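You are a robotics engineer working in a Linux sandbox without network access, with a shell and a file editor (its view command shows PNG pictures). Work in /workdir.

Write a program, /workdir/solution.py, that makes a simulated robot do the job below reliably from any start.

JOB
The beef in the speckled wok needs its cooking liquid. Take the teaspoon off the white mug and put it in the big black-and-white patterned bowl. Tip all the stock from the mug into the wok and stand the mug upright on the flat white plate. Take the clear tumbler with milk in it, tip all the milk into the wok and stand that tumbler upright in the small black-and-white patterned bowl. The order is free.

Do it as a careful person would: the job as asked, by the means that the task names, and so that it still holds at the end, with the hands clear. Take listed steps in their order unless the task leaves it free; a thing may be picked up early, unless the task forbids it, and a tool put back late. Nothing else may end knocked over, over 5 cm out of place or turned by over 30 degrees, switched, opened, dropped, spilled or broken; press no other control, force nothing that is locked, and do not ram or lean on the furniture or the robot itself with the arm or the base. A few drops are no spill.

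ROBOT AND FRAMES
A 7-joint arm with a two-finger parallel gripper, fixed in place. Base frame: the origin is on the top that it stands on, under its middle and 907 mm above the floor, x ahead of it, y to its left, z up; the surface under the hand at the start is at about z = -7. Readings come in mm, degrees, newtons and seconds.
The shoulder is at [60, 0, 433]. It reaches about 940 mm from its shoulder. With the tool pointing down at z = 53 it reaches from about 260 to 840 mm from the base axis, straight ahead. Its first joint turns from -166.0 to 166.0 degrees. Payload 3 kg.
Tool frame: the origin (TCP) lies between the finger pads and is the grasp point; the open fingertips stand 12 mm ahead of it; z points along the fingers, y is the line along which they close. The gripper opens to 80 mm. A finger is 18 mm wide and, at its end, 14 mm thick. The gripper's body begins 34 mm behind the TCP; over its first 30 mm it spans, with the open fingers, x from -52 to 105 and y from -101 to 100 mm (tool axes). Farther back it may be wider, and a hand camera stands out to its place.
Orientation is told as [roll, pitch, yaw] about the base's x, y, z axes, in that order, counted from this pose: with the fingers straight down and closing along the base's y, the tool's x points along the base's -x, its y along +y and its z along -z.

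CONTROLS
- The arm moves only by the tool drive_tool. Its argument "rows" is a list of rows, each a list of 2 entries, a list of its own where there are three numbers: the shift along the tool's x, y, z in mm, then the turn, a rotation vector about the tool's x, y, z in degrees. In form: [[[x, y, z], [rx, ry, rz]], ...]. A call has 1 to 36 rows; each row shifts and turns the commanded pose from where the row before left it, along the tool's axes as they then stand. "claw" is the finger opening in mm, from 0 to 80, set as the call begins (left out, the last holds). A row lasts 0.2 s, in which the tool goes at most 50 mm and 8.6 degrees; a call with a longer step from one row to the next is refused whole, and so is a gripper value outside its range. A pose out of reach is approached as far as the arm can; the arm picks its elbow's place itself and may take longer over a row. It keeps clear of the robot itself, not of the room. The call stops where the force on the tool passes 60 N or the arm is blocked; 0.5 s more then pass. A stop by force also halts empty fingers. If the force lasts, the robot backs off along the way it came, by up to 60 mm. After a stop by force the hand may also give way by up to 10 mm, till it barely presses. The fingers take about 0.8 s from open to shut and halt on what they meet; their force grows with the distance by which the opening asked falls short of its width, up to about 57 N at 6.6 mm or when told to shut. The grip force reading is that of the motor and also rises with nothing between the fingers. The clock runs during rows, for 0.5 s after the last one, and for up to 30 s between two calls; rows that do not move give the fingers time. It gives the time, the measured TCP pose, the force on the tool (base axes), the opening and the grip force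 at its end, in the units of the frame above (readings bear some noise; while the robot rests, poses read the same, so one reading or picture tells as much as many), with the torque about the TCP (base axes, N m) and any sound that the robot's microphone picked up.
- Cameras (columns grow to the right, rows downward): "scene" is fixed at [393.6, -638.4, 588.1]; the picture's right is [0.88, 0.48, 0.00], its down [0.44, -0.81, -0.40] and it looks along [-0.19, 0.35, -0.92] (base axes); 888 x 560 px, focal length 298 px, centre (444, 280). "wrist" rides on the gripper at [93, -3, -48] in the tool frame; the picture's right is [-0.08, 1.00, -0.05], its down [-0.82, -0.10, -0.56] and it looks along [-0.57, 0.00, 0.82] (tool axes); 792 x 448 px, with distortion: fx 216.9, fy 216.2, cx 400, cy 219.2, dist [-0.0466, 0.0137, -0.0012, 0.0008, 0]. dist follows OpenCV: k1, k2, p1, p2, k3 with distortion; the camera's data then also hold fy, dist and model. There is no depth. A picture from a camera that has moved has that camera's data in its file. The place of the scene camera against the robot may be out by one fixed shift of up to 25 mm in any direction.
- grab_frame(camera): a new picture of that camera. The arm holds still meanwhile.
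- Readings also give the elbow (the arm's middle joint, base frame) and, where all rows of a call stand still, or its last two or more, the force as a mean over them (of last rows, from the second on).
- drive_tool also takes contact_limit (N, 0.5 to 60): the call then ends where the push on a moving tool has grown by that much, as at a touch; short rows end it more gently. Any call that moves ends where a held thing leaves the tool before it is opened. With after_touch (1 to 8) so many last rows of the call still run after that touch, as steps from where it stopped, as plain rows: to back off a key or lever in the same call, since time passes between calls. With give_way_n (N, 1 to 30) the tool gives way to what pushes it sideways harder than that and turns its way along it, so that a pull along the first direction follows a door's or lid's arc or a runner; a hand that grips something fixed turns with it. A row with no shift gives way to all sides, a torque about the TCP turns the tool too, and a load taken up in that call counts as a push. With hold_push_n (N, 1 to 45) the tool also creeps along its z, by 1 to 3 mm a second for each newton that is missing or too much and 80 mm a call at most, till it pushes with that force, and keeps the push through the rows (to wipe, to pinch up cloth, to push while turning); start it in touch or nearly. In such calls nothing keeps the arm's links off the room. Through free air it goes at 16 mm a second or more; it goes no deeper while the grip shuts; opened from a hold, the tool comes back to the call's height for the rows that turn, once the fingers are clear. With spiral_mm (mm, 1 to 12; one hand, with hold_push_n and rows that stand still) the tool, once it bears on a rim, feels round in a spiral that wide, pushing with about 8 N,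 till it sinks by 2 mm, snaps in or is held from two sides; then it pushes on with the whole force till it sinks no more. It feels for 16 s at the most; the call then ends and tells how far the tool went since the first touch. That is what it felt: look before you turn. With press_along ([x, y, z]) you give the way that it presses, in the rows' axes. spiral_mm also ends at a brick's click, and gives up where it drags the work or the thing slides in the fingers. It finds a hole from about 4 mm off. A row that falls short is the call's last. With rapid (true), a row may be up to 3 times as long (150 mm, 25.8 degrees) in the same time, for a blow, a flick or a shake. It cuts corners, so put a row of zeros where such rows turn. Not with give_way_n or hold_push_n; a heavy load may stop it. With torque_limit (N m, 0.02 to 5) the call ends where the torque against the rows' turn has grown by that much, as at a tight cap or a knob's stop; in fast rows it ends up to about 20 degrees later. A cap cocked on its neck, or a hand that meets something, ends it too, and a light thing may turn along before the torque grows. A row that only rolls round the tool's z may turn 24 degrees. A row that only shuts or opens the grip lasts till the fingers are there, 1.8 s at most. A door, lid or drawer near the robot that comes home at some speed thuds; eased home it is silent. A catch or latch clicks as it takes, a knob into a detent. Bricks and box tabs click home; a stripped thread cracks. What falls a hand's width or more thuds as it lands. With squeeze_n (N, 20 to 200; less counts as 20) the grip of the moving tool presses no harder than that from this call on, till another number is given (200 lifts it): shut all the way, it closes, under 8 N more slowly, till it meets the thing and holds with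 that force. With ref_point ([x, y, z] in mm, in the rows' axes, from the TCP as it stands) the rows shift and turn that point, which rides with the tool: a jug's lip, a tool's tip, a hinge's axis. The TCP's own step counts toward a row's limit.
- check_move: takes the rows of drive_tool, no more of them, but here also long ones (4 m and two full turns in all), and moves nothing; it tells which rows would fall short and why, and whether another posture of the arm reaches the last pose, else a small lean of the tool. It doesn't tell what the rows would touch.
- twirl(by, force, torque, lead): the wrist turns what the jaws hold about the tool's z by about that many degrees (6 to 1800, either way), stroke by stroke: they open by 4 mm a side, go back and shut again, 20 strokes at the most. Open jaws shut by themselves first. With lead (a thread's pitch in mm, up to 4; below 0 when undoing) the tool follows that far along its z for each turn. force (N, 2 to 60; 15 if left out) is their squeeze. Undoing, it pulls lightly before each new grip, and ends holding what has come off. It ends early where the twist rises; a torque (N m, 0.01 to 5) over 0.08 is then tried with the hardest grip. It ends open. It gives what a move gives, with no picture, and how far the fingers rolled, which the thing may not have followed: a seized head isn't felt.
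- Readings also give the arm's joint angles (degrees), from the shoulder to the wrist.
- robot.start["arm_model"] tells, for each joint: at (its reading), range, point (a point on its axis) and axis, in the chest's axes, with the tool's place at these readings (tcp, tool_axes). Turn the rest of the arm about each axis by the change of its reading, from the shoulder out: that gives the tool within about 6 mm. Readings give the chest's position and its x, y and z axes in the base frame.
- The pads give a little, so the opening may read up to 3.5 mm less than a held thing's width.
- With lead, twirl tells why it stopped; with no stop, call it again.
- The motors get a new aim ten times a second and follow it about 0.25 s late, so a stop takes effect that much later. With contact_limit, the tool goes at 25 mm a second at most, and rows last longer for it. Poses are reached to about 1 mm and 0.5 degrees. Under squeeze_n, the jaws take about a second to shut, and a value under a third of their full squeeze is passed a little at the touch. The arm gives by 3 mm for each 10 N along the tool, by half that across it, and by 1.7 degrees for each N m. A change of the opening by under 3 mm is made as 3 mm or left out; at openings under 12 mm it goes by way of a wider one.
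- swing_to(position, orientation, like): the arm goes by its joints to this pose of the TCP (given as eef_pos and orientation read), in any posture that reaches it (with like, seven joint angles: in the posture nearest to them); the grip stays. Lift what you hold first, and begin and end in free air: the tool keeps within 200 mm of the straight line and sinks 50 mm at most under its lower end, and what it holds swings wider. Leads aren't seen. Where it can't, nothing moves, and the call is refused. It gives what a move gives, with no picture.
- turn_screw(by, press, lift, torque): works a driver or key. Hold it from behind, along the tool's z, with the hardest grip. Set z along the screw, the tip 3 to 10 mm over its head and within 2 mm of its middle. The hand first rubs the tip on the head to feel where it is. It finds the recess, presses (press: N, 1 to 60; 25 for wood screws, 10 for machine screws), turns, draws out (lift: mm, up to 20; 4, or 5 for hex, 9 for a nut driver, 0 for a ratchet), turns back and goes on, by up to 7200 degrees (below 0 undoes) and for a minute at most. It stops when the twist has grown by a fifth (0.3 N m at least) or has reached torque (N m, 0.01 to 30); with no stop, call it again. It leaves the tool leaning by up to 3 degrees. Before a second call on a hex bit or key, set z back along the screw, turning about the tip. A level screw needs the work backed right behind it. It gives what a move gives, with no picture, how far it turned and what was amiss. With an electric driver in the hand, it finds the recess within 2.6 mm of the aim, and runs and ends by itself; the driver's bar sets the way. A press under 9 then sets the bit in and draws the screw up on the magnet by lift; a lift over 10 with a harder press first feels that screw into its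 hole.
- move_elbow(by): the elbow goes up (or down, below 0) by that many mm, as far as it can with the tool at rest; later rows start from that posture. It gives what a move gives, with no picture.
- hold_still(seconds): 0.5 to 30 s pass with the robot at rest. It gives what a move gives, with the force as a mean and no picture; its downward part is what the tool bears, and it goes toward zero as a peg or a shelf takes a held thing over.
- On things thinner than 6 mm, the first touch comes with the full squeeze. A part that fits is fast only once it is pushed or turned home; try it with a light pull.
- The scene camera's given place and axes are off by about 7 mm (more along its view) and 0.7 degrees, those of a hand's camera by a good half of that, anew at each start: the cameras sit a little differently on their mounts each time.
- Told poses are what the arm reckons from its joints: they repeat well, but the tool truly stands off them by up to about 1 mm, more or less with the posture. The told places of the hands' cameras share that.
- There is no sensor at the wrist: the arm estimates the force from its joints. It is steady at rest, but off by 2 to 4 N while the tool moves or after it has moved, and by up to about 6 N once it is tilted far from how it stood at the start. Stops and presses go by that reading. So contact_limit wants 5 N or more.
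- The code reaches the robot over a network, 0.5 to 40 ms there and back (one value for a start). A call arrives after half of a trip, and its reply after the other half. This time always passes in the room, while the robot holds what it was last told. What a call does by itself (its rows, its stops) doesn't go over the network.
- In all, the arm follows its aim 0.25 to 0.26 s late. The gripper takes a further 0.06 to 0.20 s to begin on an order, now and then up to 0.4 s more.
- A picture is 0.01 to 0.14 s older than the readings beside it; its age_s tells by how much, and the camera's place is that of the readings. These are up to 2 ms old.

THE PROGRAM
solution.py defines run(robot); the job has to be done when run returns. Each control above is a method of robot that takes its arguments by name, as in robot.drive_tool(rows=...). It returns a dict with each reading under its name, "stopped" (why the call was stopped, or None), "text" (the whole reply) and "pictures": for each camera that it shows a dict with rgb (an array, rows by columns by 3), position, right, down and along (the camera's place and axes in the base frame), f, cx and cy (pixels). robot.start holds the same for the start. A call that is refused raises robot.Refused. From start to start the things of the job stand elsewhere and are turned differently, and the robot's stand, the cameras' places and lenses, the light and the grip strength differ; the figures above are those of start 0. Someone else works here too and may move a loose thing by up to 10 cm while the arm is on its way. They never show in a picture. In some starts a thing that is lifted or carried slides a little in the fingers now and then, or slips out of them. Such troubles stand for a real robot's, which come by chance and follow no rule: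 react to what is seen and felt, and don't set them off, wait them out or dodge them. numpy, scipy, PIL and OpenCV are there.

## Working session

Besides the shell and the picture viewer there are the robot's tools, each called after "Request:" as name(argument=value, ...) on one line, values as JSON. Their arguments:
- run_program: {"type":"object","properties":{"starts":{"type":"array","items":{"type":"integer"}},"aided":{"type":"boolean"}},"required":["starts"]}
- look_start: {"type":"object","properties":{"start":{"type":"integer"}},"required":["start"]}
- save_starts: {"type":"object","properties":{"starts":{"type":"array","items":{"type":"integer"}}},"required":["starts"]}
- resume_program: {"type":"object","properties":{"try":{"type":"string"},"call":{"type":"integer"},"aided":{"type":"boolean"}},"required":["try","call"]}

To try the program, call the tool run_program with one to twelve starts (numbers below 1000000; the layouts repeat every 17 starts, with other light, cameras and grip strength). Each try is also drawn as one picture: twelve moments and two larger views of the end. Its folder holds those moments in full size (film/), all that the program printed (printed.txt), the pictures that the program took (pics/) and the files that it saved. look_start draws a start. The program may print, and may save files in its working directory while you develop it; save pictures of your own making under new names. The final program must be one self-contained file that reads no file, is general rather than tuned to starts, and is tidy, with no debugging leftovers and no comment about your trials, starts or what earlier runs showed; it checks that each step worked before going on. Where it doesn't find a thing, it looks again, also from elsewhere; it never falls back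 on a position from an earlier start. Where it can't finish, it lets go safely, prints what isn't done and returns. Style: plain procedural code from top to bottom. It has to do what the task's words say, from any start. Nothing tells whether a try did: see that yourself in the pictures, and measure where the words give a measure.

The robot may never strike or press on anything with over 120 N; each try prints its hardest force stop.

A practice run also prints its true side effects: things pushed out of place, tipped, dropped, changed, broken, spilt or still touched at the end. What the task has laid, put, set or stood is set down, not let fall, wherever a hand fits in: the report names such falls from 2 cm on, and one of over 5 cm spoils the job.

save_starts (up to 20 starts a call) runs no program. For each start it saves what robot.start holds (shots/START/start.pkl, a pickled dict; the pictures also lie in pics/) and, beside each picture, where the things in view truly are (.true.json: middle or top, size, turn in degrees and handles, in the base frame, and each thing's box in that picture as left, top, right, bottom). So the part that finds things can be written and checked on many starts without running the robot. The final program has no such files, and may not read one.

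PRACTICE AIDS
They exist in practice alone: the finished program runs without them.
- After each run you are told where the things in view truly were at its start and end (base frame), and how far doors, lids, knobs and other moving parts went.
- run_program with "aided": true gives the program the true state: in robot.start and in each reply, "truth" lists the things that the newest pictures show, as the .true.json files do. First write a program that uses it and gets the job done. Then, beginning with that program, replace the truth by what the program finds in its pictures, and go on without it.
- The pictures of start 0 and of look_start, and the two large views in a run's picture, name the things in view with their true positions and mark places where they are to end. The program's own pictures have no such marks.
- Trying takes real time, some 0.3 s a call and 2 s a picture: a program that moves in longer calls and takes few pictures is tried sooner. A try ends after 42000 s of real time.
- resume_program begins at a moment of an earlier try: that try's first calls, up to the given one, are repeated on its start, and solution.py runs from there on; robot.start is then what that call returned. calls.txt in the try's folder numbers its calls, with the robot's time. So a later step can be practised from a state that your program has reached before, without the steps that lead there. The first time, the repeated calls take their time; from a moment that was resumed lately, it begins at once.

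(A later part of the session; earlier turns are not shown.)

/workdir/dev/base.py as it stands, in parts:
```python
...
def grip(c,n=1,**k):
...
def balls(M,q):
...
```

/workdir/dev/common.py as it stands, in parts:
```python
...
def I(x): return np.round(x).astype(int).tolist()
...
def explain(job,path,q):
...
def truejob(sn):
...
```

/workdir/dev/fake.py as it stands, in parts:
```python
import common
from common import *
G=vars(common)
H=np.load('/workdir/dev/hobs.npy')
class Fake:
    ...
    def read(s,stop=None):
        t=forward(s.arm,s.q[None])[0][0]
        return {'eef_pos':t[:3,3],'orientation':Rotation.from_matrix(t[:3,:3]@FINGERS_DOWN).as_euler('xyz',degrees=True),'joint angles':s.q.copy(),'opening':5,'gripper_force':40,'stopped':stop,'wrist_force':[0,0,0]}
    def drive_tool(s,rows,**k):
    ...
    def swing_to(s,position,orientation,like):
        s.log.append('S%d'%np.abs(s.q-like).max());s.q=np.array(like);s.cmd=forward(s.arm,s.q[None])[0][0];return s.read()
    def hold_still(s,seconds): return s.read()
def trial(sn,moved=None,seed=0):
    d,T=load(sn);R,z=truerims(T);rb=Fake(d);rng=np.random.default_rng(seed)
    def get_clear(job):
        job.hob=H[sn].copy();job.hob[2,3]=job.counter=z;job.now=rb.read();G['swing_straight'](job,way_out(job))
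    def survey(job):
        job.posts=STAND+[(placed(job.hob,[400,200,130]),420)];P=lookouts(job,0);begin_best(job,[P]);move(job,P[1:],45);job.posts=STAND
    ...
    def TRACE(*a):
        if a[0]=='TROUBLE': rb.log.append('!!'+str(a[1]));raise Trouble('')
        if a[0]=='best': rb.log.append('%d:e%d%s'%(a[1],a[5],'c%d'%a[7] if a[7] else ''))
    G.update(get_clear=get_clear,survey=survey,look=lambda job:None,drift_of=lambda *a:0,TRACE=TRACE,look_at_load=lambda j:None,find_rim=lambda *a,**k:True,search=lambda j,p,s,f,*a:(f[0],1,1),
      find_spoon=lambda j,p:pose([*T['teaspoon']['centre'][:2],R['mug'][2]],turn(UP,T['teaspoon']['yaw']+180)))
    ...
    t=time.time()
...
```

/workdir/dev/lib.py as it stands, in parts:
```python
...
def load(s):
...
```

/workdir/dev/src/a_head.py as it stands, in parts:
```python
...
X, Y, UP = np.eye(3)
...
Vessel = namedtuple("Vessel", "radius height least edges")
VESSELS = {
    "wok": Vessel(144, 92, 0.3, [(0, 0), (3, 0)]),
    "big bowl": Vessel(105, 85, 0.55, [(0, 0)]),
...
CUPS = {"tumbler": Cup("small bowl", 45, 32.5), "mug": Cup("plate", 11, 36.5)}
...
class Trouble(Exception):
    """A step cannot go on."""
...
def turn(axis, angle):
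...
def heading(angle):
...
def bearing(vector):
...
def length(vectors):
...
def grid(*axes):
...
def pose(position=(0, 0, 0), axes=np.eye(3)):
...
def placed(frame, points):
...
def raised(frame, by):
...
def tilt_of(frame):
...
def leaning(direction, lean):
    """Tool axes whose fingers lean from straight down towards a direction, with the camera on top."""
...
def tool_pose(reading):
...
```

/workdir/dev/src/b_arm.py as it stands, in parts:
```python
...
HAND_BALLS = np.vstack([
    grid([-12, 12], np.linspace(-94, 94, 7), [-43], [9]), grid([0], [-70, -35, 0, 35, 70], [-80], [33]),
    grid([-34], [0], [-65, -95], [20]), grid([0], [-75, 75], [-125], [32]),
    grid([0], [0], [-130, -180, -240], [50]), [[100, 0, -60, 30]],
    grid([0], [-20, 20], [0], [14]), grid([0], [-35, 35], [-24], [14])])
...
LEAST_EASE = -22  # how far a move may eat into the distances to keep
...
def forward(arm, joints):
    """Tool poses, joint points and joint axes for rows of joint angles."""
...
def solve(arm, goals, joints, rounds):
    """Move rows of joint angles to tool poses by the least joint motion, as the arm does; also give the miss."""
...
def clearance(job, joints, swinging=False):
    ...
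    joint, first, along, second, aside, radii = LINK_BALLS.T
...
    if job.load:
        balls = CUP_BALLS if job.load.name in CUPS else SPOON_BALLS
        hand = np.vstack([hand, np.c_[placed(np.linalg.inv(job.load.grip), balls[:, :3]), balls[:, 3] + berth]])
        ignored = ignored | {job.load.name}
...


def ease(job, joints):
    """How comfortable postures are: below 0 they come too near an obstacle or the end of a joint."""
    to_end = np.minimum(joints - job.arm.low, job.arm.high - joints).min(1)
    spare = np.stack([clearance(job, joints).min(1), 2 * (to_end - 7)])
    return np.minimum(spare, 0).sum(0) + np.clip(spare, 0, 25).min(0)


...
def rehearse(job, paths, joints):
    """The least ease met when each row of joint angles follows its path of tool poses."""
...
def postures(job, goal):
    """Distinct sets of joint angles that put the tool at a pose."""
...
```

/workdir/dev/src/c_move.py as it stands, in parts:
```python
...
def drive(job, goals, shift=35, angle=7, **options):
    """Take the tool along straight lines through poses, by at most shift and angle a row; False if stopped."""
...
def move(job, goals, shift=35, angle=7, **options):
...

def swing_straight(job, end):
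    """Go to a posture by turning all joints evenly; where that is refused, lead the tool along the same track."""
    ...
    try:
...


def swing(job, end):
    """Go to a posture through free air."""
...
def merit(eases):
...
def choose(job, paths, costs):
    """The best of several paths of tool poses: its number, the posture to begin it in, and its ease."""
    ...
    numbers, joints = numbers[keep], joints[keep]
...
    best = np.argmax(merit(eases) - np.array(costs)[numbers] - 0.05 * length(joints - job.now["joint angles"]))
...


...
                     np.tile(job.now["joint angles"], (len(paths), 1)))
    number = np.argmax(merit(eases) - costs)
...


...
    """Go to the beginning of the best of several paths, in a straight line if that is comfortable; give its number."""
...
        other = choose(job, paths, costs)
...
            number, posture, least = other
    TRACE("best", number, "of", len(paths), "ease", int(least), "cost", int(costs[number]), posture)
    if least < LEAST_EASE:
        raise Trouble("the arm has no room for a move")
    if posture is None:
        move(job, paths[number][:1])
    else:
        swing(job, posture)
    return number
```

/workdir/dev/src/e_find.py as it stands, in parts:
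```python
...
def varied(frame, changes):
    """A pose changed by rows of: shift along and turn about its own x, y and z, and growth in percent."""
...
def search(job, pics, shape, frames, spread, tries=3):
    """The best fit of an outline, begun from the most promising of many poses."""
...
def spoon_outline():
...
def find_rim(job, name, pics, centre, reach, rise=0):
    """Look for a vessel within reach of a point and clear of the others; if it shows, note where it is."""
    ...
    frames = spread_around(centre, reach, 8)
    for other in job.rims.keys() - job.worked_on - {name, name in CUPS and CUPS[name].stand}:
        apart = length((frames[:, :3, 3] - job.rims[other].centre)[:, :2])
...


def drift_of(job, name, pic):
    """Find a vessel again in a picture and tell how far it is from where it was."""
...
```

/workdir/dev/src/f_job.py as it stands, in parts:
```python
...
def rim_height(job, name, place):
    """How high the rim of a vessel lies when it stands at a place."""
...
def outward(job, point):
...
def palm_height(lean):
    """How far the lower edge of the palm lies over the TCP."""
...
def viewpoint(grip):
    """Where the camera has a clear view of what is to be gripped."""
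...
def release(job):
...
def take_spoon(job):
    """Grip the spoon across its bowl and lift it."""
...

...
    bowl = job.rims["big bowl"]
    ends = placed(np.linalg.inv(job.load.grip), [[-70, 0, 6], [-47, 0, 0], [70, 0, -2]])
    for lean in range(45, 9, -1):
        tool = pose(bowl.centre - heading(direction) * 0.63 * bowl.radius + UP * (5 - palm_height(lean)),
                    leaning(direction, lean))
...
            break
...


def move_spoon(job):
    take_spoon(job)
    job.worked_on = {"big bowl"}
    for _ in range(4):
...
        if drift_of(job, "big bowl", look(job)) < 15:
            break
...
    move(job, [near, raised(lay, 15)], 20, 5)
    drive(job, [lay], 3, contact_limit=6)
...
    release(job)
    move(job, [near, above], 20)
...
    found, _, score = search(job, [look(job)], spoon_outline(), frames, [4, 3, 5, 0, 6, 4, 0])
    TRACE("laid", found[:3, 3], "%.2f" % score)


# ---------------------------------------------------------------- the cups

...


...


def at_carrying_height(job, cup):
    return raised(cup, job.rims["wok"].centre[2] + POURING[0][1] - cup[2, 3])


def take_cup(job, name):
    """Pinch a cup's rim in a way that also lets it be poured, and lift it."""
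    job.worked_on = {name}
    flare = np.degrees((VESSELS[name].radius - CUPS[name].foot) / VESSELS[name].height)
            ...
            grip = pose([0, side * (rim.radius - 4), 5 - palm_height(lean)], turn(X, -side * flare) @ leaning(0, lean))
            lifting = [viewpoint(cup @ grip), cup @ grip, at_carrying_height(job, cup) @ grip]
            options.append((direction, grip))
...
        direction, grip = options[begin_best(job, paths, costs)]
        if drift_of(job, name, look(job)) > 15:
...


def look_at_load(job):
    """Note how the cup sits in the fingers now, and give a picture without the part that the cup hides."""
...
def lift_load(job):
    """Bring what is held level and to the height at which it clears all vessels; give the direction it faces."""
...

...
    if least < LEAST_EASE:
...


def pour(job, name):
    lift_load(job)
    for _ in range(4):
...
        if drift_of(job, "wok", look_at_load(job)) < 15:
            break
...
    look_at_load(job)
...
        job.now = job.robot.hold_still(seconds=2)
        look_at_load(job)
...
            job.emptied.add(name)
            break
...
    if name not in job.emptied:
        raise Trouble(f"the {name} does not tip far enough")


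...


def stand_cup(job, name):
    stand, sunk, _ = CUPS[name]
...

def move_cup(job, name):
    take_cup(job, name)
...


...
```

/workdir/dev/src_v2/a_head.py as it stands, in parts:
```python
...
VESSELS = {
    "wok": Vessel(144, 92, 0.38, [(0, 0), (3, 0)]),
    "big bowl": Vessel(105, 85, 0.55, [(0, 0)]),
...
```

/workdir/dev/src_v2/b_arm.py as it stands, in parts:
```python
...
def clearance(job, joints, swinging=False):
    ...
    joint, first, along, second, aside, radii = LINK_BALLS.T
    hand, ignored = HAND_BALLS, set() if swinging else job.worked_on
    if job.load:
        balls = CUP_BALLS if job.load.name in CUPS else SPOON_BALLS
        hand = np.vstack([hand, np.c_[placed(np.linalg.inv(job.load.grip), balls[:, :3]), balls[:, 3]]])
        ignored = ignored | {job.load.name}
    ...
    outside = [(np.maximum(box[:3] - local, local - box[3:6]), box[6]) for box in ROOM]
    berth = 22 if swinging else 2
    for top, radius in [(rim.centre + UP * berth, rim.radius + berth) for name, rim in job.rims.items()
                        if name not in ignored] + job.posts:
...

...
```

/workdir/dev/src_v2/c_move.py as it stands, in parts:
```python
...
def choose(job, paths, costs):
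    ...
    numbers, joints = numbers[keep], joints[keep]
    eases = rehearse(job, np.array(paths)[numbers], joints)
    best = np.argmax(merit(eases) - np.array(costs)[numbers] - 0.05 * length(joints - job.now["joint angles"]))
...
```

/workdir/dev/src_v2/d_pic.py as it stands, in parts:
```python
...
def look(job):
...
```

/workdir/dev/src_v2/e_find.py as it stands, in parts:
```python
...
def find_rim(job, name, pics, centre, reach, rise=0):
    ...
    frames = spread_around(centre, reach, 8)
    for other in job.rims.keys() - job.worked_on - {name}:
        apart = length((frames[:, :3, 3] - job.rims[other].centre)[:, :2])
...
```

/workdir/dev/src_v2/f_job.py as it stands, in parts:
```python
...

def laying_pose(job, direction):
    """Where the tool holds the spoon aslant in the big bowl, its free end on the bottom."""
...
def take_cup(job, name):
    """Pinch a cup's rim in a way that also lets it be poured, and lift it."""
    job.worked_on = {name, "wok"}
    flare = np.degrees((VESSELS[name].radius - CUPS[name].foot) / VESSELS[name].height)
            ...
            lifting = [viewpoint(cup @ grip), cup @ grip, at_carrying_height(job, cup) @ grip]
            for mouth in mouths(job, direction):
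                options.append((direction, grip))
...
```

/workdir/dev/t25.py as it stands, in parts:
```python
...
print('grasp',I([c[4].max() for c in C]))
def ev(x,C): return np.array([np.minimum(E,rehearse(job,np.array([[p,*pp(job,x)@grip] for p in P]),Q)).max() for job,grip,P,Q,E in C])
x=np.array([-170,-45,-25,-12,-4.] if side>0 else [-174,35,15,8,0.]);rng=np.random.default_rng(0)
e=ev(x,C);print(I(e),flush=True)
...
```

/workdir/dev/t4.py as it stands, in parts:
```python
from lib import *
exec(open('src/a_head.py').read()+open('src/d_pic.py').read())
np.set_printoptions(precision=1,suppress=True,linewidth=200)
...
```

```bash
cd /workdir/dev; cp -r src src_v2; python - <<'E'
import re
def sub(f,a,b,n=1):
    s=open(f).read();assert s.count(a)>=1,(f,a);open(f,'w').write(s.replace(a,b) if n==0 else s.replace(a,b,n))
def between(f,a,b,new):
    s=open(f).read();i=s.index(a);j=s.index(b,i) if b else len(s);open(f,'w').write(s[:i]+new+s[j:])
sub('src/a_head.py','Vessel(144, 92, 0.38,','Vessel(144, 92, 0.3,')
sub('src/b_arm.py','balls[:, :3]), balls[:, 3]]])','balls[:, :3]), balls[:, 3] + berth]])')
sub('src/b_arm.py','    berth = 22 if swinging else 2\n','')
sub('src/b_arm.py','    hand, ignored = HAND_BALLS, set() if swinging else job.worked_on\n','    berth, ignored = (22, set()) if swinging else (2, job.worked_on)\n    hand = HAND_BALLS\n')
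sub('src/c_move.py','eases = rehearse(job, np.array(paths)[numbers], joints)','eases = np.minimum(first_ease[keep], rehearse(job, np.array(paths)[numbers], joints))')
between('src/c_move.py','def begin_best',None,'''def easiest(job, paths, costs):
    """The best of several paths to follow from where the arm is: its number and its ease."""
    eases = rehearse(job, np.array([[tool_pose(job.now), *path] for path in paths]),
                     np.tile(job.now["joint angles"], (len(paths), 1)))
    number = np.argmax(merit(eases) - costs)
    return number, eases[number]


def begin_best(job, paths, costs=0):
    """Go to the beginning of the best of several paths, in a straight line if that is comfortable; give its number."""
    costs, posture = np.zeros(len(paths)) + costs, None
    number, least = easiest(job, paths, costs)
    to_beat = merit(least) - costs[number] + (30 if job.load and least > LEAST_EASE else 6)
    if to_beat < 9:
        other = choose(job, paths, costs)
        if merit(other[2]) - costs[other[0]] > to_beat:
            number, posture, least = other
    TRACE("best", number, "of", len(paths), "ease", int(least), "cost", int(costs[number]), posture)
    if least < LEAST_EASE:
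        raise Trouble("the arm has no room for a move")
    if posture is None:
        move(job, paths[number][:1])
    else:
        swing(job, posture)
    return number


''')
f='src/f_job.py'
between(f,'def laying_pose','# ---------------------------------------------------------------- the cups','''def laying_path(job, direction, height):
    """Tool poses that lower the spoon aslant into the big bowl, till its free end is at a height over the counter."""
    bowl = job.rims["big bowl"]
    ends = placed(np.linalg.inv(job.load.grip), [[-70, 0, 6], [-47, 0, 0], [70, 0, -2]])
    for lean in range(45, 9, -1):
        tool = pose(bowl.centre - heading(direction) * 0.63 * bowl.radius + UP * (5 - palm_height(lean)),
                    leaning(direction, lean))
        if placed(tool, ends)[:, 2].min() < job.counter + height:
            break
    return [pose(tool[:3, 3] + UP * 95, leaning(direction, 38)), raised(tool, 35), tool]


def move_spoon(job):
    take_spoon(job)
    job.worked_on = {"big bowl"}
    for _ in range(4):
        options = grid(outward(job, job.rims["big bowl"].centre) + np.arange(-40, 61, 20), [6, 14, 24])
        option = options[begin_best(job, [laying_path(job, *option) for option in options], 2.5 * (options[:, 1] - 6))]
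        if drift_of(job, "big bowl", look(job)) < 15:
            break
    above, near, lay = laying_path(job, *option)
    move(job, [near, raised(lay, 15)], 20, 5)
    drive(job, [lay], 3, contact_limit=6)
    spoon = raised(lay @ np.linalg.inv(job.load.grip), -10)
    release(job)
    move(job, [near, above], 20)
    frames = varied(spoon, grid(range(-10, 31, 5), range(-20, 21, 4), [0], [0], [-11], range(-30, 31, 6), [0]))
    found, _, score = search(job, [look(job)], spoon_outline(), frames, [4, 3, 5, 0, 6, 4, 0])
    TRACE("laid", found[:3, 3], "%.2f" % score)


''')
between(f,'# Stages of pouring','def take_cup','''# A cup is tipped over a point of its rim well round from the pinch, so that its weight hardly twists it in the pads.
LIP_FROM_PINCH = 145
# Stages of pouring: the cup's tilt, the height of its lip over the wok's rim, and the way that it tips, in the hob's
# axes, when it is pinched on the left and on the right.
POURING = [(0, 123, -129, -125), (55, 93, -218, -159), (75, 72, -184, -166), (95, 58, -166, -174), (110, 60, -161, -174)]


def pouring_poses(job, name, grip):
    """Poses of a cup that tip it over the wok."""
    side = np.sign(grip[1, 3])
    mouths = bearing(job.hob[:3, 0]) + np.array(POURING)[:, 2 if side > 0 else 3]
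    spot = job.rims["wok"].centre - heading(mouths[-1]) * 25 + job.hob[:3, 1] * 15
    from_lip = pose(-X * job.rims[name].radius, turn(UP, side * (LIP_FROM_PINCH - 90)))
    return np.array([pose(spot + UP * height, turn(UP, mouth) @ turn(Y, tilt)) @ from_lip
                     for (tilt, height, *_), mouth in zip(POURING, mouths)])


def at_carrying_height(job, cup):
    return raised(cup, job.rims["wok"].centre[2] + POURING[0][1] - cup[2, 3])


''')
sub(f,'job.worked_on = {name, "wok"}','job.worked_on = {name}')
between(f,'            for mouth in mouths(job, direction):','        direction, grip = options[','''            options.append((direction, grip))
            paths.append(lifting if name in job.emptied else [*lifting, *pouring_poses(job, name, grip) @ grip])
            costs.append(2.5 * (lean - 25) + 20 * (side < 0))
''')
between(f,'def pour(job, name):','def move_cup','''def tip(job, stages, shift, angle):
    """Take the cup through poses over the wok, as much higher as the hand needs."""
    rises = np.arange(0, 91, 15)
    paths = [raised(stages, rise) @ job.load.grip for rise in rises]
    number, least = easiest(job, paths, 1.2 * rises)
    TRACE("best", number, "of", len(paths), "ease", int(least), "cost", rises[number], None)
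    if least < LEAST_EASE:
        raise Trouble("the arm has no room over the wok")
    move(job, paths[number], shift, angle)


def pour(job, name):
    lift_load(job)
    for _ in range(4):
        tip(job, pouring_poses(job, name, job.load.grip)[:1], 35, 7)
        if drift_of(job, "wok", look_at_load(job)) < 15:
            break
    stages = pouring_poses(job, name, job.load.grip)
    tip(job, stages[:2], 25, 6)
    look_at_load(job)
    for rest in (stages[2:], stages[-1:], stages[-1:]):
        tip(job, rest, 12, 3.5)
        job.now = job.robot.hold_still(seconds=2)
        look_at_load(job)
        if tilt_of(tool_pose(job.now) @ np.linalg.inv(job.load.grip)) > 102:
            job.emptied.add(name)
            break
    tip(job, stages[2::-1], 35, 8)
    if name not in job.emptied:
        raise Trouble(f"the {name} does not tip far enough")


def resting_pose(job, name, direction, short):
    """The pose of a cup on its stand, by short nearer to the robot than the middle."""
    centre = job.rims[CUPS[name].stand].centre
    place = np.r_[centre[:2], rim_height(job, name, centre)] - short * heading(outward(job, centre))
    return pose(place, turn(UP, direction))


def stand_cup(job, name):
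    stand, sunk, _ = CUPS[name]
    job.worked_on = {name, stand}
    lift_load(job)
    for _ in range(4):
        options = grid(outward(job, job.rims[stand].centre) + np.arange(-90, 31, 15),
                       [0, 12, 24, 36] if stand == "plate" else [0])
        aside = pose([-45, -0.5 * job.load.grip[1, 3], 0])
        paths = [[at_carrying_height(job, cup) @ aside, raised(cup, sunk + 25), raised(cup, -5)] @ job.load.grip
                 for cup in [resting_pose(job, name, *option) for option in options]]
        option = options[begin_best(job, paths, options[:, 1] ** 2 / 10)]
        if drift_of(job, stand, look_at_load(job)) < 15:
            break
    move(job, [raised(resting_pose(job, name, *option), by) for by in (sunk + 25, 20)] @ job.load.grip, 20)
    if drift_of(job, stand, look_at_load(job)) > 15:
        raise Trouble(f"the {stand} has been moved")
    rest = resting_pose(job, name, *option) @ job.load.grip
    move(job, [raised(rest, 12)], 6, 3)
    if drive(job, [raised(rest, -12)], 2, contact_limit=6):
        raise Trouble(f"nothing bears the {name}")
    job.rims[name].centre = (tool_pose(job.now) @ np.linalg.inv(job.load.grip))[:3, 3]
    release(job)
    move(job, [raised(rest, 45), viewpoint(rest)], 15)
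    pic = look(job)
    drift_of(job, name, pic)
    find_rim(job, stand, [pic], job.rims[stand].centre, 0)
    TRACE("offset", job.rims[name].centre - resting_pose(job, name, *option)[:3, 3])
    if length((job.rims[name].centre - resting_pose(job, name, *option)[:3, 3])[:2]) > 0.13 * job.rims[stand].radius:
        raise Trouble(f"the {name} does not stand straight")
    job.settled |= {name, stand}


''')
sub('src/e_find.py','''job.rims.keys() - job.worked_on - {name}:''','''job.rims.keys() - job.worked_on - {name, name in CUPS and CUPS[name].stand}:''')
E
grep -h -A1 'in hand' ../runs/018_start*/trace.txt | grep -E 'rim (plate|small)' | awk '{print $2,$NF}' | sort | awk '{a[$1]=a[$1]" "$2} END{for(k in a)print k,a[k]}'
sed -i 's/look_at_load=lambda j:None/look_at_load=lambda j:None/' fake.py
(python fake.py 0 1 2 3 4 5 6 7 8 > /tmp/a.txt 2>&1 & python fake.py 9 10 11 12 13 14 15 16 27 > /tmp/b.txt 2>&1; wait); cat /tmp/a.txt /tmp/b.txt
```

```text
small  0.64 0.65 0.66 0.66 0.66 0.68 0.68 0.69 0.70 0.70 0.70 0.71 0.71 0.71 0.71 0.72 0.73 0.74
plate  0.08 0.62 0.63 0.64 0.64 0.66 0.66 0.71 0.71 0.72 0.73 0.74 0.75 0.77 0.77
0 |ta 0:e25 1:e25c10 0:e1 |ta 0:e19 S41 |po 0:e25 0:e25 0:e20 0:e17 |st 4:e20 |ta 2:e6 |po 0:e21 0:e25 0:e12 0:e2 |st 24:e14 miss 0.3 3s
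1 |ta 0:e13 0:e13 S57 S30 0:e1 |ta 0:e8 S41 |po 0:e25 0:e25 0:e8 0:e-11 |st 0:e19 |ta 0:e-2 |po 0:e5 0:e-2 0:e-1 6:e-9c90 |st 20:e9 miss 0.3 8s
2 |ta 0:e23 0:e13 S157 S62 12:e-2 |ta 0:e15 S128 S120 |po 0:e25 0:e25 0:e15 0:e13 |st 0:e19 |ta 0:e8 |po 0:e16 0:e25 0:e8 2:e0c30 |st 20:e16 miss 0.3 7s
3 |ta 0:e21 0:e14 S42 S29 0:e1 |ta 0:e12 S21 |po 0:e25 0:e25 0:e12 0:e-3 |st 0:e19 |ta 2:e2 S75 |po 0:e4 0:e21 0:e3 4:e-1c60 |st 25:e8c14 miss 0.3 8s
4 |ta 0:e21 0:e5 0:e1 |ta 0:e15 S32 |po 0:e25 0:e25 0:e15 0:e13 |st 4:e20 |ta 2:e0 |po 0:e2 0:e16 0:e6 2:e-21c30 |st 20:e8 miss 0.3 6s
5 |ta 0:e25 0:e3 6:e1 |ta 2:e19 S48 S32 |po 0:e25 0:e25 0:e21 0:e20 |st 0:e19 |ta 2:e-3 |po 0:e-1 0:e25 0:e19 0:e18 |st 29:e3c14 S22 S47 miss 0.3 7s
6 |ta 0:e23 0:e15 S42 S175 15:e1 |ta 0:e16 S151 S79 |po 0:e25 0:e25 0:e19 0:e17 |st 4:e20 |ta 2:e12 |po 0:e21 0:e25 0:e15 0:e2 |st 25:e4c14 miss 0.3 4s
7 |ta 0:e25 0:e13 S88 S139 3:e1 S127 S60 |ta 0:e14 S61 S30 |po 0:e25 0:e25 0:e14 0:e11 |st 5:e20 |ta 0:e-2 S57 |po 0:e0 0:e25 0:e5 2:e6c30 |st 25:e16c14 miss 0.3 9s
8 |ta 0:e14 0:e12 S63 S41 0:e1 |ta 0:e15 S56 S127 |po 0:e25 0:e25 0:e15 0:e13 |st 0:e19 |ta 2:e8 |po 0:e19 0:e21 0:e8 0:e8 |st 20:e15 miss 0.3 9s
9 |ta 0:e25 0:e13 S45 S31 9:e1 |ta 2:e15 S75 S23 |po 0:e25 0:e25 0:e16 0:e13 |st 0:e19 |ta 0:e8 S48 |po 0:e15 0:e25 0:e8 0:e-1 |st 25:e14c14 miss 0.3 9s
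10 |ta 0:e10 0:e14 S137 S33 3:e1 |ta 2:e1 S61 S81 |po 0:e25 0:e25 0:e0 0:e-17 |st 0:e9 |ta 2:e-11 S89 |po 0:e8 0:e19 0:e-11 2:e-21c30 |st 16:e0 miss 0.3 8s
11 |ta 0:e23 0:e18 0:e1 |ta 0:e17 S37 |po 0:e25 0:e25 0:e21 0:e19 |st 0:e19 |ta 2:e16 |po 0:e23 0:e25 0:e19 0:e15 |st 28:e14 S34 S55 miss 0.3 5s
12 |ta 0:e19 1:e15c10 3:e1 |ta 2:e15 S45 |po 0:e25 0:e25 0:e15 0:e12 |st 5:e20 |ta 2:e5 S28 |po 0:e5 0:e25 0:e7 2:e-4c30 |st 24:e16 miss 0.3 6s
13 |ta 0:e25 0:e17 S211 3:e1 S82 S107 |ta 2:e21 S49 S64 |po 0:e25 0:e25 0:e21 0:e21 |st 4:e19 |ta 2:e7 |po 0:e25 0:e25 0:e14 0:e12 |st 24:e9 miss 0.3 5s
14 |ta 0:e17 0:e13 S183 S45 3:e1 S103 S74 |ta 0:e16 S48 S57 |po 0:e25 0:e25 0:e17 0:e14 |st 0:e19 |ta 2:e6 |po 0:e7 0:e25 0:e13 0:e8 |st 20:e15 miss 0.3 8s
15 |ta 0:e14 0:e13 S49 S35 0:e1 |ta 0:e17 S42 |po 0:e25 0:e25 0:e17 0:e15 |st 4:e20 |ta 2:e1 |po 0:e1 0:e25 0:e13 0:e-4 |st 20:e6 miss 0.3 7s
16 |ta 0:e20 0:e6 9:e1 |ta 0:e18 S66 S34 |po 0:e25 0:e25 0:e18 0:e20 |st 0:e19 |ta 3:e3c25 |po 0:e12 0:e17 0:e16 0:e11 |st 20:e7 miss 0.3 4s
27 |ta 0:e8 0:e14 S61 S108 3:e1 |ta 2:e2 S83 S58 |po 0:e25 0:e25 0:e2 0:e-17 |st 0:e11 |ta 2:e-11 S90 |po 0:e9 0:e22 0:e-11 2:e-19c30 |st 20:e2 miss 0.3 8s
```

```bash
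cd /workdir/dev; cat > t27.py <<'E'
from fake import *
_tip=G['tip']
def tip(job,stages,shift,angle):
    if angle==8:
        S=pouring_poses(job,job.load.name,job.load.grip);o=[]
        for idx in([2,1,0],[3,2,1,0],[1,0],[2,0],[0]):
            P=[tool_pose(job.now),*S[idx]@job.load.grip];q=np.array([job.now['joint angles']])
            e=rehearse(job,np.array([P]),q)[0];o.append('%s:%d'%(idx,e))
        print(job.load.name,*o)
        if os.environ.get('X'): 
            L=job.load;P=[tool_pose(job.now),*S[[2,1,0]]@job.load.grip];job.load=None;explain(job,P,np.array(job.now['joint angles']));job.load=L
    _tip(job,stages,shift,angle)
G['tip']=tip
for a in sys.argv[1:]: trial(int(a))
E
X=1 python t27.py 4; python t27.py 1 10 3 12
```

```text
tumbler [2, 1, 0]:13 [3, 2, 1, 0]:15 [1, 0]:-7 [2, 0]:13 [0]:-6
  begin [-53, 61, -51, 119, 151, 108, -191] clear 33 H[0, 75, -125] at hob [71, -7, 159]; j5 end 13
  ->1 [-29, 58, -62, 118, 145, 52, -179] ease 13 clear 22 L3 at hob [1, 294, 606]; j5 end 13 miss 0.0 whirl 14
  ->2 [-36, 54, -47, 107, 87, 7, -110] ease 25 clear 26 L3 at hob [12, 341, 615]; j6 end 39 miss 0.0 whirl 31
  ->3 [-25, 54, -52, 113, 47, 23, -166] ease 23 clear 23 L3 at hob [9, 349, 622]; j6 end 43 miss 0.0 whirl 8
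mug [2, 1, 0]:-55 [3, 2, 1, 0]:-33 [1, 0]:-7795 [2, 0]:4 [0]:3
  begin [-55, 59, -48, 120, 150, 108, -192] clear 30 H[0, 75, -125] at hob [74, -2, 156]; j5 end 13
  ->1 [-31, 54, -59, 118, 148, 50, -184] ease 4 clear 4 L3 at hob [-6, 312, 627]; j5 end 13 miss 0.1 whirl 15
  ->2 [-48, 47, -32, 107, 81, -7, -112] ease -34 clear 1 L3 at hob [-15, 293, 627]; j6 end 26 miss 5.1 whirl 45
  ->3 [-34, 46, -43, 115, 33, 16, -158] ease -8 clear -8 L3 at hob [-16, 315, 641]; j6 end 35 miss 0.0 whirl 5
4 |ta 0:e21 0:e5 0:e1 |ta 0:e15 S32 |po 0:e25 0:e25 0:e15 0:e13 |st 4:e20 |ta 2:e0 |po 0:e2 0:e16 0:e6 2:e-21c30 |st 20:e8 miss 0.3 6s
tumbler [2, 1, 0]:-11 [3, 2, 1, 0]:-5 [1, 0]:-57 [2, 0]:6 [0]:-9
mug [2, 1, 0]:-6853 [3, 2, 1, 0]:-6852 [1, 0]:-6845 [2, 0]:1 [0]:-6
1 |ta 0:e13 0:e13 S57 S30 0:e1 |ta 0:e8 S41 |po 0:e25 0:e25 0:e8 0:e-11 |st 0:e19 |ta 0:e-2 |po 0:e5 0:e-2 0:e-1 6:e-9c90 |st 20:e9 miss 0.3 7s
tumbler [2, 1, 0]:-17 [3, 2, 1, 0]:-12 [1, 0]:-205 [2, 0]:0 [0]:-10
mug [2, 1, 0]:-201 [3, 2, 1, 0]:-87 [1, 0]:-7363 [2, 0]:-10 [0]:-64
10 |ta 0:e10 0:e14 S137 S33 3:e1 |ta 2:e1 S61 S81 |po 0:e25 0:e25 0:e0 0:e-17 |st 0:e9 |ta 2:e-11 S89 |po 0:e8 0:e19 0:e-11 2:e-21c30 |st 16:e0 miss 0.3 8s
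tumbler [2, 1, 0]:-3 [3, 2, 1, 0]:3 [1, 0]:-58 [2, 0]:10 [0]:-4
mug [2, 1, 0]:-56 [3, 2, 1, 0]:-31 [1, 0]:-7306 [2, 0]:3 [0]:-6
3 |ta 0:e21 0:e14 S42 S29 0:e1 |ta 0:e12 S21 |po 0:e25 0:e25 0:e12 0:e-3 |st 0:e19 |ta 2:e2 S75 |po 0:e4 0:e21 0:e3 4:e-1c60 |st 25:e8c14 miss 0.3 7s
tumbler [2, 1, 0]:12 [3, 2, 1, 0]:14 [1, 0]:0 [2, 0]:12 [0]:-4
mug [2, 1, 0]:-121 [3, 2, 1, 0]:-52 [1, 0]:-7955 [2, 0]:10 [0]:0
12 |ta 0:e19 1:e15c10 3:e1 |ta 2:e15 S45 |po 0:e25 0:e25 0:e15 0:e12 |st 5:e20 |ta 2:e5 S28 |po 0:e5 0:e25 0:e7 2:e-4c30 |st 24:e16 miss 0.3 6s
```

```bash
cd /workdir/dev; python - <<'E'
s=open('t25.py').read()
s=s.replace("def ev(x,C)","""import common
_e=ease
common.ease=lambda job,q:np.minimum(_e(job,q),10+2*(np.hypot(q[:,5].clip(0),np.maximum(60-q[:,4],0))-float(sys.argv[3])))
def ev(x,C)""").replace("[-170,-45,-25,-12,-4.]","[-163,15,-35,-18,-4.]").replace("330","420")
open('t25.py','w').write(s)
E
(python t25.py 1 55 25 > /tmp/a.txt &  python t25.py 1 48 25 > /tmp/b.txt; wait); cat /tmp/a.txt /tmp/b.txt
```

```text
grasp [25, 21, 25, 25, 25, 24, 25, 7, 25, 9, 25, -2, 18, 25, 25, 16, 25, 14, 25, 15, 25, 21, 25, 25, 25, 20, 25, 20, 25, 25, 25, 23, 25, 15]
[10, 6, 7, 2, 13, 6, 11, -8, 8, -10, 6, -10, 3, 3, 11, -21, -12, -13, 13, 5, 2, -6, 1, 0, 12, -5, 16, 3, -1, 0, 3, -6, 6, -21]
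[-161, 22, -41, -33, 21] -20.474669922330357 [10, 1, 6, -2, 8, 0, 7, -2, 8, -6, 10, -8, 9, 1, 8, -25, 2, 2, 8, 0, 3, -5, 10, 2, 8, -1, 11, 1, 8, 1, 8, -2, 12, -17]
grasp [25, 21, 25, 25, 25, 24, 25, 7, 25, 9, 25, -2, 18, 25, 25, 16, 25, 14, 25, 15, 25, 21, 25, 25, 25, 20, 25, 20, 25, 25, 25, 23, 25, 15]
[8, 6, 2, 4, 11, 7, 7, -9, 5, -12, 5, -11, 1, 0, 18, -15, -16, -16, 15, 8, 7, 0, 0, -1, 9, -6, 20, 6, -2, -2, 0, -6, 8, -19]
[-161, 32, -43, -36, -8] -12.228860986148486 [15, 5, 7, -1, 13, 4, 10, 2, 13, 0, 14, -5, 13, 3, 11, -21, 3, 2, 13, 4, 4, -6, 13, 5, 13, 4, 16, 3, 13, 4, 12, -1, 13, -14]
```

```bash
cd /workdir/dev; sed -i 's/<420/<300/' t25.py; (python t25.py -1 60 25 > /tmp/a.txt &  python t25.py -1 50 25 > /tmp/b.txt; wait); cat /tmp/a.txt /tmp/b.txt; python - <<'E'
from common import *
for sn in range(17):
    job,T=truejob(sn);inv=np.linalg.inv(job.hob);m=placed(inv,job.rims['mug'].centre)
    o=[]
    for n,t in T.items():
        c=placed(inv,t['centre'])
        if length((c-m)[:2])<260 and n not in('mug','teaspoon','side plate','tumbler','speckled wok'): o.append('%s%s s%s'%(n[:10],I(c[:2]),I(t['size'])))
    print(sn,I(m[:2]),*o)
E
```

```text
grasp [25, 15, 25, 12, 25, 9, 24, -9, 25, -6, 25, -21, 25, 10, 25, -6, 25, 7, 25, 6, 25, 8, 25, 21, 25, 5, 25, 13, 25, 3, 25, -11, 25, -32]
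[19, 1, -1, -27, 11, -2, 5, -21, 11, -25, 19, -7545, 9, -7248, 19, -18, -14, -37, 19, -3, 1, -25, 16, -5, 11, -22, 19, -7862, 8, -14, 7, -19, 20, -46]
[-172, 42, 64, 20, 11] -37.76771623175122 [-2, -8, -4, -11, 9, 0, 8, -21, -3, -20, 10, -21, 6, -11, 9, -17, -2, -19, 14, 0, -15, -21, -3, -9, -2, -16, 20, 1, -10, -16, 0, -19, -5, -32]
grasp [25, 15, 25, 12, 25, 9, 24, -9, 25, -6, 25, -21, 25, 10, 25, -6, 25, 7, 25, 6, 25, 8, 25, 21, 25, 5, 25, 13, 25, 3, 25, -11, 25, -32]
[13, 1, -9, -36, 7, -9, -3, -30, 2, -23, 10, -21, 0, -30, 13, -17, -22, -46, 9, -7, -7, -32, 7, -11, 7, -17, 7, -2, 1, -25, -2, -28, 19, -32]
[-166, 28, 88, 24, 10] -46.792172868964386 [-3, -9, -5, -12, 8, -1, 7, -20, -4, -20, 9, -21, 5, -12, 7, -16, -3, -22, 13, -1, -16, -22, -4, -10, -3, -17, 9, 0, -11, -17, -1, -19, -6, -32]
0 [421, 65]
1 [391, 43]
2 [422, 69]
3 [416, 24]
4 [421, 28]
5 [427, 16]
6 [388, 44]
7 [433, 45] beef chunk[186, 42] s[23, 16, 23]
8 [411, 44]
9 [420, 67] beef chunk[236, 58] s[20, 16, 10]
10 [384, 37]
11 [399, 55]
12 [408, 39]
13 [411, 59]
14 [392, 38]
15 [396, 24]
16 [405, 8]
```

```bash
cd /workdir/dev; cat > t28.py <<'E'
from common import *
import common
side=int(sys.argv[1]);phi=float(sys.argv[2])
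def pp(job,x):
    mouth=bearing(job.hob[:3,0])+x[0]
    PO=[(0, 123, x[1]), (55, 93, x[2]), (75, 72, x[3]), (95, 58, x[4]), (110, 60, 0)]
    spot = job.rims["wok"].centre - heading(mouth) * 25 + job.hob[:3, 1] * 15
    return np.array([pose(spot+UP*h,turn(UP,mouth+s)@turn(Y,t))@pose(-X*39.5,turn(UP,side*phi)) for t,h,s in PO])[[0,1,2,3,4,2,0]]
_e=ease
common.ease=lambda job,q:np.minimum(_e(job,q),10+2*(np.hypot(q[:,5].clip(0),np.maximum(60-q[:,4],0))-25))
C=[]
grip = pose([0, side * 35.5, 5 - palm_height(25)], turn(X, -side * 3) @ leaning(0, 25))
x=np.array([-165,0,-35,-18,-4.] if side>0 else [-176,35,15,8,0.]);rng=np.random.default_rng(0)
for sn in range(17):
    job,T=truejob(sn);q=postures(job,pp(job,x)[0]@grip);q=q[(q[:,2]<-30)&(q[:,4]>-20)&(q[:,6]<0)];C.append((job,q))
def ev(x,C,show=0):
    o=[]
    for job,Q in C:
        P=pp(job,x)@grip;Q=solve(job.arm,P[0],Q,30)[0];e=rehearse(job,np.array([P]*len(Q)),Q);o.append(e.max())
        if show: z=forward(job.arm,Q)[1][:,3,2];k=np.argsort(z);print(' '.join('%d:%d'%a for a in zip(z[k][::2],e[k][::2].clip(-99))));show-=1
    return np.array(o)
e=ev(x,C);print(I(e),flush=True)
S=[C[i] for i in np.argsort(e)[:6]]
f=lambda x:merit(np.minimum(ev(x,S),20)).mean()+0.03*x[1]
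b=f(x);t0=time.time()
while time.time()-t0<200:
    y=x+rng.normal(size=5)*[2,8,5,4,3]*(rng.random(5)<.6);v=f(y)
    if v>b: b,x=v,y
print(I(x),b,I(ev(x,C,3)))
E
(python t28.py 1 55 > /tmp/a.txt &  python t28.py -1 55 > /tmp/b.txt; wait); cat /tmp/a.txt /tmp/b.txt
```

```text
[11, -1, 4, 2, 4, 10, 9, 3, -3, 3, -6, 4, 3, 12, 5, 8, 7]
442:17 456:-15 468:-35 473:-53 480:-99 486:-99 493:-99
453:21 463:1 481:-30 490:-45 500:-99 514:-99 521:-99 533:-99 540:-99
443:18 454:-4 463:-22 476:-56 480:-99 488:-99 493:-99 507:-99
[-146, -78, -52, -24, -10] 14.696102271808114 [18, 21, 19, 22, 21, 17, 18, 14, 13, 18, 17, 13, 18, 18, 14, 19, 14]
[20, 9, 16, 14, 18, 16, 16, 16, -1, 14, 11, 18, 19, 11, 18, 16, 21]
443:15 447:18 456:0 462:-11 470:-22 474:-25 482:-28 488:-28
454:17 462:11 476:-11 482:-19 495:-34 508:-44 510:-45 520:-49 529:-50 532:-49
445:16 450:19 454:10 462:-6 470:-19 474:-24 479:-28 484:-31 489:-32 494:-31
[-169, -14, -37, -10, -5] 17.303072174274718 [19, 19, 19, 20, 19, 20, 20, -25, 18, 18, 19, 19, 18, 13, 19, 20, 18]
```

```bash
cd /workdir/dev; cat > t28.py <<'E'
from common import *
import common
side=int(sys.argv[1]);phi=float(sys.argv[2])
def pp(job,x):
    h0=bearing(job.hob[:3,0])
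    PO=[(0, 123, -145 if side>0 else -115), (55, 93, x[1]), (75, 72, x[2]), (95, 58, x[3]), (110, 60, x[4])]
    spot = job.rims["wok"].centre - heading(h0+x[4]) * 25 + job.hob[:3, 1] * 15
    return np.array([pose(spot+UP*h,turn(UP,h0+s)@turn(Y,t))@pose(-X*39.5,turn(UP,side*phi)) for t,h,s in PO])[[0,1,2,3,4,2,0]]
_e=ease
common.ease=lambda job,q:np.minimum(_e(job,q),10+2*(np.hypot(q[:,5].clip(0),np.maximum(60-q[:,4],0))-25))
C=[]
grip = pose([0, side * 35.5, 5 - palm_height(25)], turn(X, -side * 3) @ leaning(0, 25))
x=np.array([470,-195,-180,-165,-155.] if side>0 else [480,-160,-168,-174,-174.]);rng=np.random.default_rng(0)
for sn in range(17):
    job,T=truejob(sn);q=postures(job,pp(job,x)[0]@grip);q=q[(q[:,2]<-20)&(q[:,4]>-20)&(q[:,6]<0)];q=q[q[:,2].argmax()][None];Q=[q[0]]
    for i in range(60): q=solve(job.arm,pp(job,x)[0]@grip,q+[3,2,-3,0,2,0,0],20)[0];Q.append(q[0])
    Q=np.array(Q);C.append((job,Q,forward(job.arm,Q)[1][:,3,2]))
print(I(C[0][2][::6]))
def ev(x,C,dz=(-20,20),red=np.min):
    o=[]
    for job,Q,z in C:
        P=pp(job,x)@grip;o.append(red(rehearse(job,np.array([P]*len(dz)),Q[[np.abs(z-x[0]-d).argmin() for d in dz]])))
    return np.array(o)
e=ev(x,C);print(I(e),flush=True)
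S=[C[i] for i in np.argsort(e)[[0,1,2,3,5,8,12,16]]]
f=lambda x:merit(np.minimum(ev(x,S),20)).mean()-0.05*np.abs(np.diff(x[1:])).sum()
b=f(x);t0=time.time()
while time.time()-t0<200:
    y=x+rng.normal(size=5)*[10,6,5,4,3]*(rng.random(5)<.6);v=f(y)
    if v>b: b,x=v,y
print(I(x),b,I(ev(x,C)));print(ev(x,C,range(-60,101,20),lambda e:e).min(0).clip(-99))
E
(python t28.py 1 55 > /tmp/a.txt &  python t28.py -1 55 > /tmp/b.txt; wait); cat /tmp/a.txt /tmp/b.txt
```

```text
[623, 612, 596, 573, 541, 499, 447, 393, 377, 377, 377]
[7, -1, 6, 2, 7, 7, 8, 4, 4, 6, -7, 4, 6, 9, 5, 6, 9]
[458, -193, -185, -143, -140] 6.358440668035781 [12, 5, 13, 7, 10, 13, 7, 11, 3, 12, 2, 9, 12, 13, 2, 11, 12]
[-12.  -3.   2.   6.   2. -13. -27. -42. -59.]
[622, 605, 575, 532, 481, 428, 385, 385, 385, 385, 385]
[4, -17, 0, -11, -5, 3, -7, 6, -26, 0, -16, 0, -2, 11, -6, -7, 16]
[459, -149, -153, -165, -168] 5.212488776986386 [11, 5, 10, 11, 10, 14, 10, 12, -5, 13, 1, 13, 13, 10, 6, 10, 10]
[-10.   1.   1.   1.  -5. -13. -25. -32. -38.]
```

```bash
cd /workdir/dev; cat > ed.py <<'E'
def sub(f,a,b,n=1):
    f='/workdir/dev/src/'+f;s=open(f).read();assert s.count(a)>=1,(f,a);open(f,'w').write(s.replace(a,b) if n==0 else s.replace(a,b,n))
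def between(f,a,b,new):
    f='/workdir/dev/src/'+f;s=open(f).read();i=s.index(a);j=s.index(b,i) if b else len(s);open(f,'w').write(s[:i]+new+s[j:])
E
python - <<'E'
from ed import *
f='f_job.py'
between(f,'POURING = [','\n\n\ndef pouring_poses','POURING = [(0, 123, -145, -115), (55, 93, -193, -149), (75, 72, -182, -155), (95, 58, -150, -165), (110, 60, -142, -168)]')
sub(f,'''            lifting = [viewpoint(cup @ grip), cup @ grip, at_carrying_height(job, cup) @ grip]
            options.append((direction, grip))
            paths.append(lifting if name in job.emptied else [*lifting, *pouring_poses(job, name, grip) @ grip])
''','''            carried = [cup, at_carrying_height(job, cup), *pouring_poses(job, name, grip)[:name not in job.emptied]]
            options.append((direction, grip))
            paths.append([viewpoint(cup @ grip), *carried @ grip])
''')
sub(f,'''    stages = pouring_poses(job, name, job.load.grip)
    tip(job, stages[:2], 25, 6)
''','''    stages, elbow = pouring_poses(job, name, job.load.grip), job.now["elbow"][2]
    set_elbow(job, job.now["chest position"][2] + 20)
    tip(job, stages[:2], 25, 6)
''')
sub(f,'''    tip(job, stages[2::-1], 35, 8)
''','''    tip(job, stages[[2, 0]], 35, 8)
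    set_elbow(job, elbow)
''')
sub('c_move.py','def swing_straight','''def set_elbow(job, height):
    if abs(height - job.now["elbow"][2]) > 10:
        job.now = job.robot.move_elbow(by=height - job.now["elbow"][2])


def swing_straight''')
sub('b_arm.py','''    """How comfortable postures are: below 0 they come too near an obstacle or the end of a joint."""
    to_end = np.minimum(joints - job.arm.low, job.arm.high - joints).min(1)
''','''    """How comfortable postures are: below 0 they come too near an obstacle or the end of a joint."""
    to_end = np.minimum(joints - job.arm.low, job.arm.high - joints).min(1)
    if job.worked_on & CUPS.keys() - job.emptied:
        to_end = np.minimum(to_end, -joints[:, 2] / 2)  # pouring wants the elbow out to the left
''')
s=open('fake.py').read()
s=s.replace("return {'eef_pos'","return {'elbow':forward(s.arm,s.q[None])[1][0,3],'chest position':[0,0,433],'eef_pos'")
s=s.replace("    def hold_still","""    def move_elbow(s,by):
        z=lambda q:forward(s.arm,q[None])[1][0,3,2];goal=z(s.q)+by;d=np.sign(by)*np.sign(s.q[2])
        for i in range(200):
            q=solve(s.arm,s.cmd,(s.q+d*np.array([1,.7,-1,0,.7,0,0]))[None],20)[0][0]
            if abs(z(q)-goal)>=abs(z(s.q)-goal): break
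            s.q=q
        s.log.append('E%d/%d'%(by,z(s.q)-goal));return s.read()
    def hold_still""")
open('fake.py','w').write(s)
E
python - <<'E'
import sys;sys.path.insert(0,'/workdir/dev')
from common import *
job,T=truejob(0);print(job.now['elbow'],forward(job.arm,np.array([job.now['joint angles']]))[1][0,3])
print({'mug','x'} & CUPS.keys() - {'mug'}, {'mug','x'} & CUPS.keys() - set())
E
(python fake.py 0 1 2 3 4 5 6 7 8 > /tmp/a.txt 2>&1 & python fake.py 9 10 11 12 13 14 15 16 27 > /tmp/b.txt 2>&1; wait); cat /tmp/a.txt /tmp/b.txt | sed 's/|ta[^|]*|/|/'
```

```text
[14.0, 59.0, 751.1] [ 14.  59. 751.]
set() {'mug'}
0 |ta 0:e25 S231 |po 0:e25 E-99/0 0:e19 0:e23 0:e14 E113/0 |st 0:e19 |ta 0:e7 |po 0:e11 E-102/0 0:e19 0:e17 0:e13 E120/0 |st 24:e7 miss 0.3 2s
1 |ta 0:e25 S235 |po 0:e25 E-105/0 0:e19 0:e14 0:e12 E124/0 |st 0:e19 |ta 2:e9 |po 0:e9 E-113/-1 0:e18 0:e5 0:e5 E139/0 |st 20:e10 miss 0.3 5s
2 |ta 0:e25 S235 |po 0:e25 E-95/0 0:e19 0:e22 0:e14 E110/0 |st 0:e19 |ta 0:e10 |po 0:e14 E-99/0 0:e19 0:e13 0:e11 E120/0 |st 20:e16 miss 0.3 5s
3 |ta 0:e25 S219 |po 0:e25 E-109/1 0:e19 0:e16 0:e12 E127/0 |st 0:e19 |ta 4:e2 |po 0:e10 E-121/0 0:e18 0:e8 0:e7 E145/0 |st 25:e13c14 miss 0.3 5s
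4 |ta 0:e25 S232 |po 0:e25 E-104/0 0:e18 0:e20 0:e12 E123/0 |st 5:e20 |ta 4:e-1 |po 0:e3 E-130/0 0:e18 0:e11 0:e11 E153/0 |st 24:e17 miss 0.3 5s
5 |ta 0:e24 S38 |po 0:e25 E-121/0 0:e19 0:e21 0:e13 E137/0 |st 0:e19 |ta 3:e8c25 |po 0:e15 E-108/0 0:e20 0:e18 0:e11 E133/0 |st 25:e12c14 miss 0.3 4s
6 |ta 0:e16 S198 |po 0:e16 E-147/1 0:e19 0:e21 0:e13 E164/0 |st 2:e20 |ta 0:e4 |po 0:e4 E-153/0 0:e19 0:e13 0:e11 E173/0 |st 28:e0 miss 0.3 3s
7 |ta 0:e25 S65 |po 0:e25 E-83/0 0:e19 0:e22 0:e15 E97/-1 |st 5:e20 |ta 4:e-2 |po 0:e7 E-102/0 0:e20 0:e14 0:e13 E120/0 |st 25:e18c14 miss 0.3 7s
8 |ta 0:e25 S232 |po 0:e25 E-134/0 0:e18 0:e16 0:e11 E156/0 |st 2:e19 |ta 2:e11 |po 0:e13 E-146/-1 0:e18 0:e8 0:e9 E173/0 |st 16:e16 miss 0.3 5s
9 |ta 0:e24 S60 |po 0:e25 E-105/0 0:e19 0:e21 0:e13 E122/0 |st 0:e19 |ta 0:e9 |po 0:e11 E-110/0 0:e19 0:e13 0:e11 E131/0 |st 25:e13c14 miss 0.3 6s
10 |ta 0:e25 S52 |po 0:e25 E-99/1 0:e19 0:e11 0:e10 E118/0 |st 5:e19 |ta 2:e3 |po 0:e5 E-110/0 0:e19 0:e2 0:e1 E134/0 |st 20:e16 miss 0.3 6s
11 |ta 0:e25 S229 |po 0:e25 E-110/0 0:e19 0:e20 0:e13 E126/0 |st 0:e19 |ta 2:e18 |po 0:e18 E-115/0 0:e19 0:e18 0:e12 E134/0 |st 25:e9c14 miss 0.3 2s
12 |ta 0:e25 S237 |po 0:e25 E-94/0 0:e19 0:e21 0:e13 E111/0 |st 5:e20 |ta 4:e1 |po 0:e7 E-112/-1 0:e18 0:e12 0:e11 E133/0 |st 24:e15 miss 0.3 5s
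13 |ta 0:e24 S59 |po 0:e25 E-110/0 0:e19 0:e24 0:e14 E123/0 |st 5:e19 |ta 2:e10 |po 0:e20 E-125/0 0:e19 0:e21 0:e12 E142/0 |st 24:e11 miss 0.3 3s
14 |ta 0:e25 S68 |po 0:e25 E-108/1 0:e19 0:e21 0:e13 E124/0 |st 0:e19 |ta 2:e2 |po 0:e4 E-116/-1 0:e18 0:e14 0:e11 E138/0 |st 20:e19 miss 0.3 6s
15 |ta 0:e25 S233 |po 0:e25 E-114/0 0:e19 0:e20 0:e12 E132/0 |st 5:e20 |ta 4:e-2 |po 0:e6 E-140/-1 0:e18 0:e12 0:e10 E164/0 |st 24:e17 miss 0.3 5s
16 |ta 0:e24 S60 |po 0:e25 E-122/0 0:e19 0:e20 0:e15 E134/0 |st 1:e19 |ta 4:e-4 |po 0:e-2 E-135/-1 0:e18 0:e23 0:e13 E151/0 |st 24:e17 miss 0.3 3s
27 |ta 0:e25 S52 |po 0:e25 E-99/1 0:e19 0:e11 0:e10 E118/0 |st 5:e19 |ta 2:e3 |po 0:e3 E-110/0 0:e19 0:e2 0:e1 E134/0 |st 20:e16 miss 0.3 6s
```

```bash
cd /workdir/dev; sed -i "s/s.log.append('S%d'%np.abs(s.q-like).max());/s.log.append('S%d'%np.abs(s.q-like).max()+(str(I(s.q))+str(I(like)) if os.environ.get('V') else ''));/" fake.py; V=1 python fake.py 0 11
```

```text
0 |ta 0:e9 0:e24 S237[-51, 56, -23, 96, 9, 1, -154][-38, 64, -41, 90, 124, 26, 83] 12:e1 |ta 0:e25 S231[-28, 68, -37, 70, 91, 49, 84][-14, 61, -46, 102, 37, 24, -148] |po 0:e25 E-99/0 0:e19 0:e23 0:e14 E113/0 |st 0:e19 |ta 0:e7 |po 0:e11 E-102/0 0:e19 0:e17 0:e13 E120/0 |st 24:e7 miss 0.3 2s
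11 |ta 0:e9 0:e25 S225[-44, 54, -24, 100, 8, -2, -153][-35, 61, -43, 94, 120, 41, 72] 12:e1 |ta 0:e25 S229[-19, 68, -38, 72, 92, 50, 82][-9, 62, -45, 100, 37, 24, -147] |po 0:e25 E-110/0 0:e19 0:e20 0:e13 E126/0 |st 0:e19 |ta 2:e18 |po 0:e18 E-115/0 0:e19 0:e18 0:e12 E134/0 |st 25:e9c14 miss 0.3 2s
```

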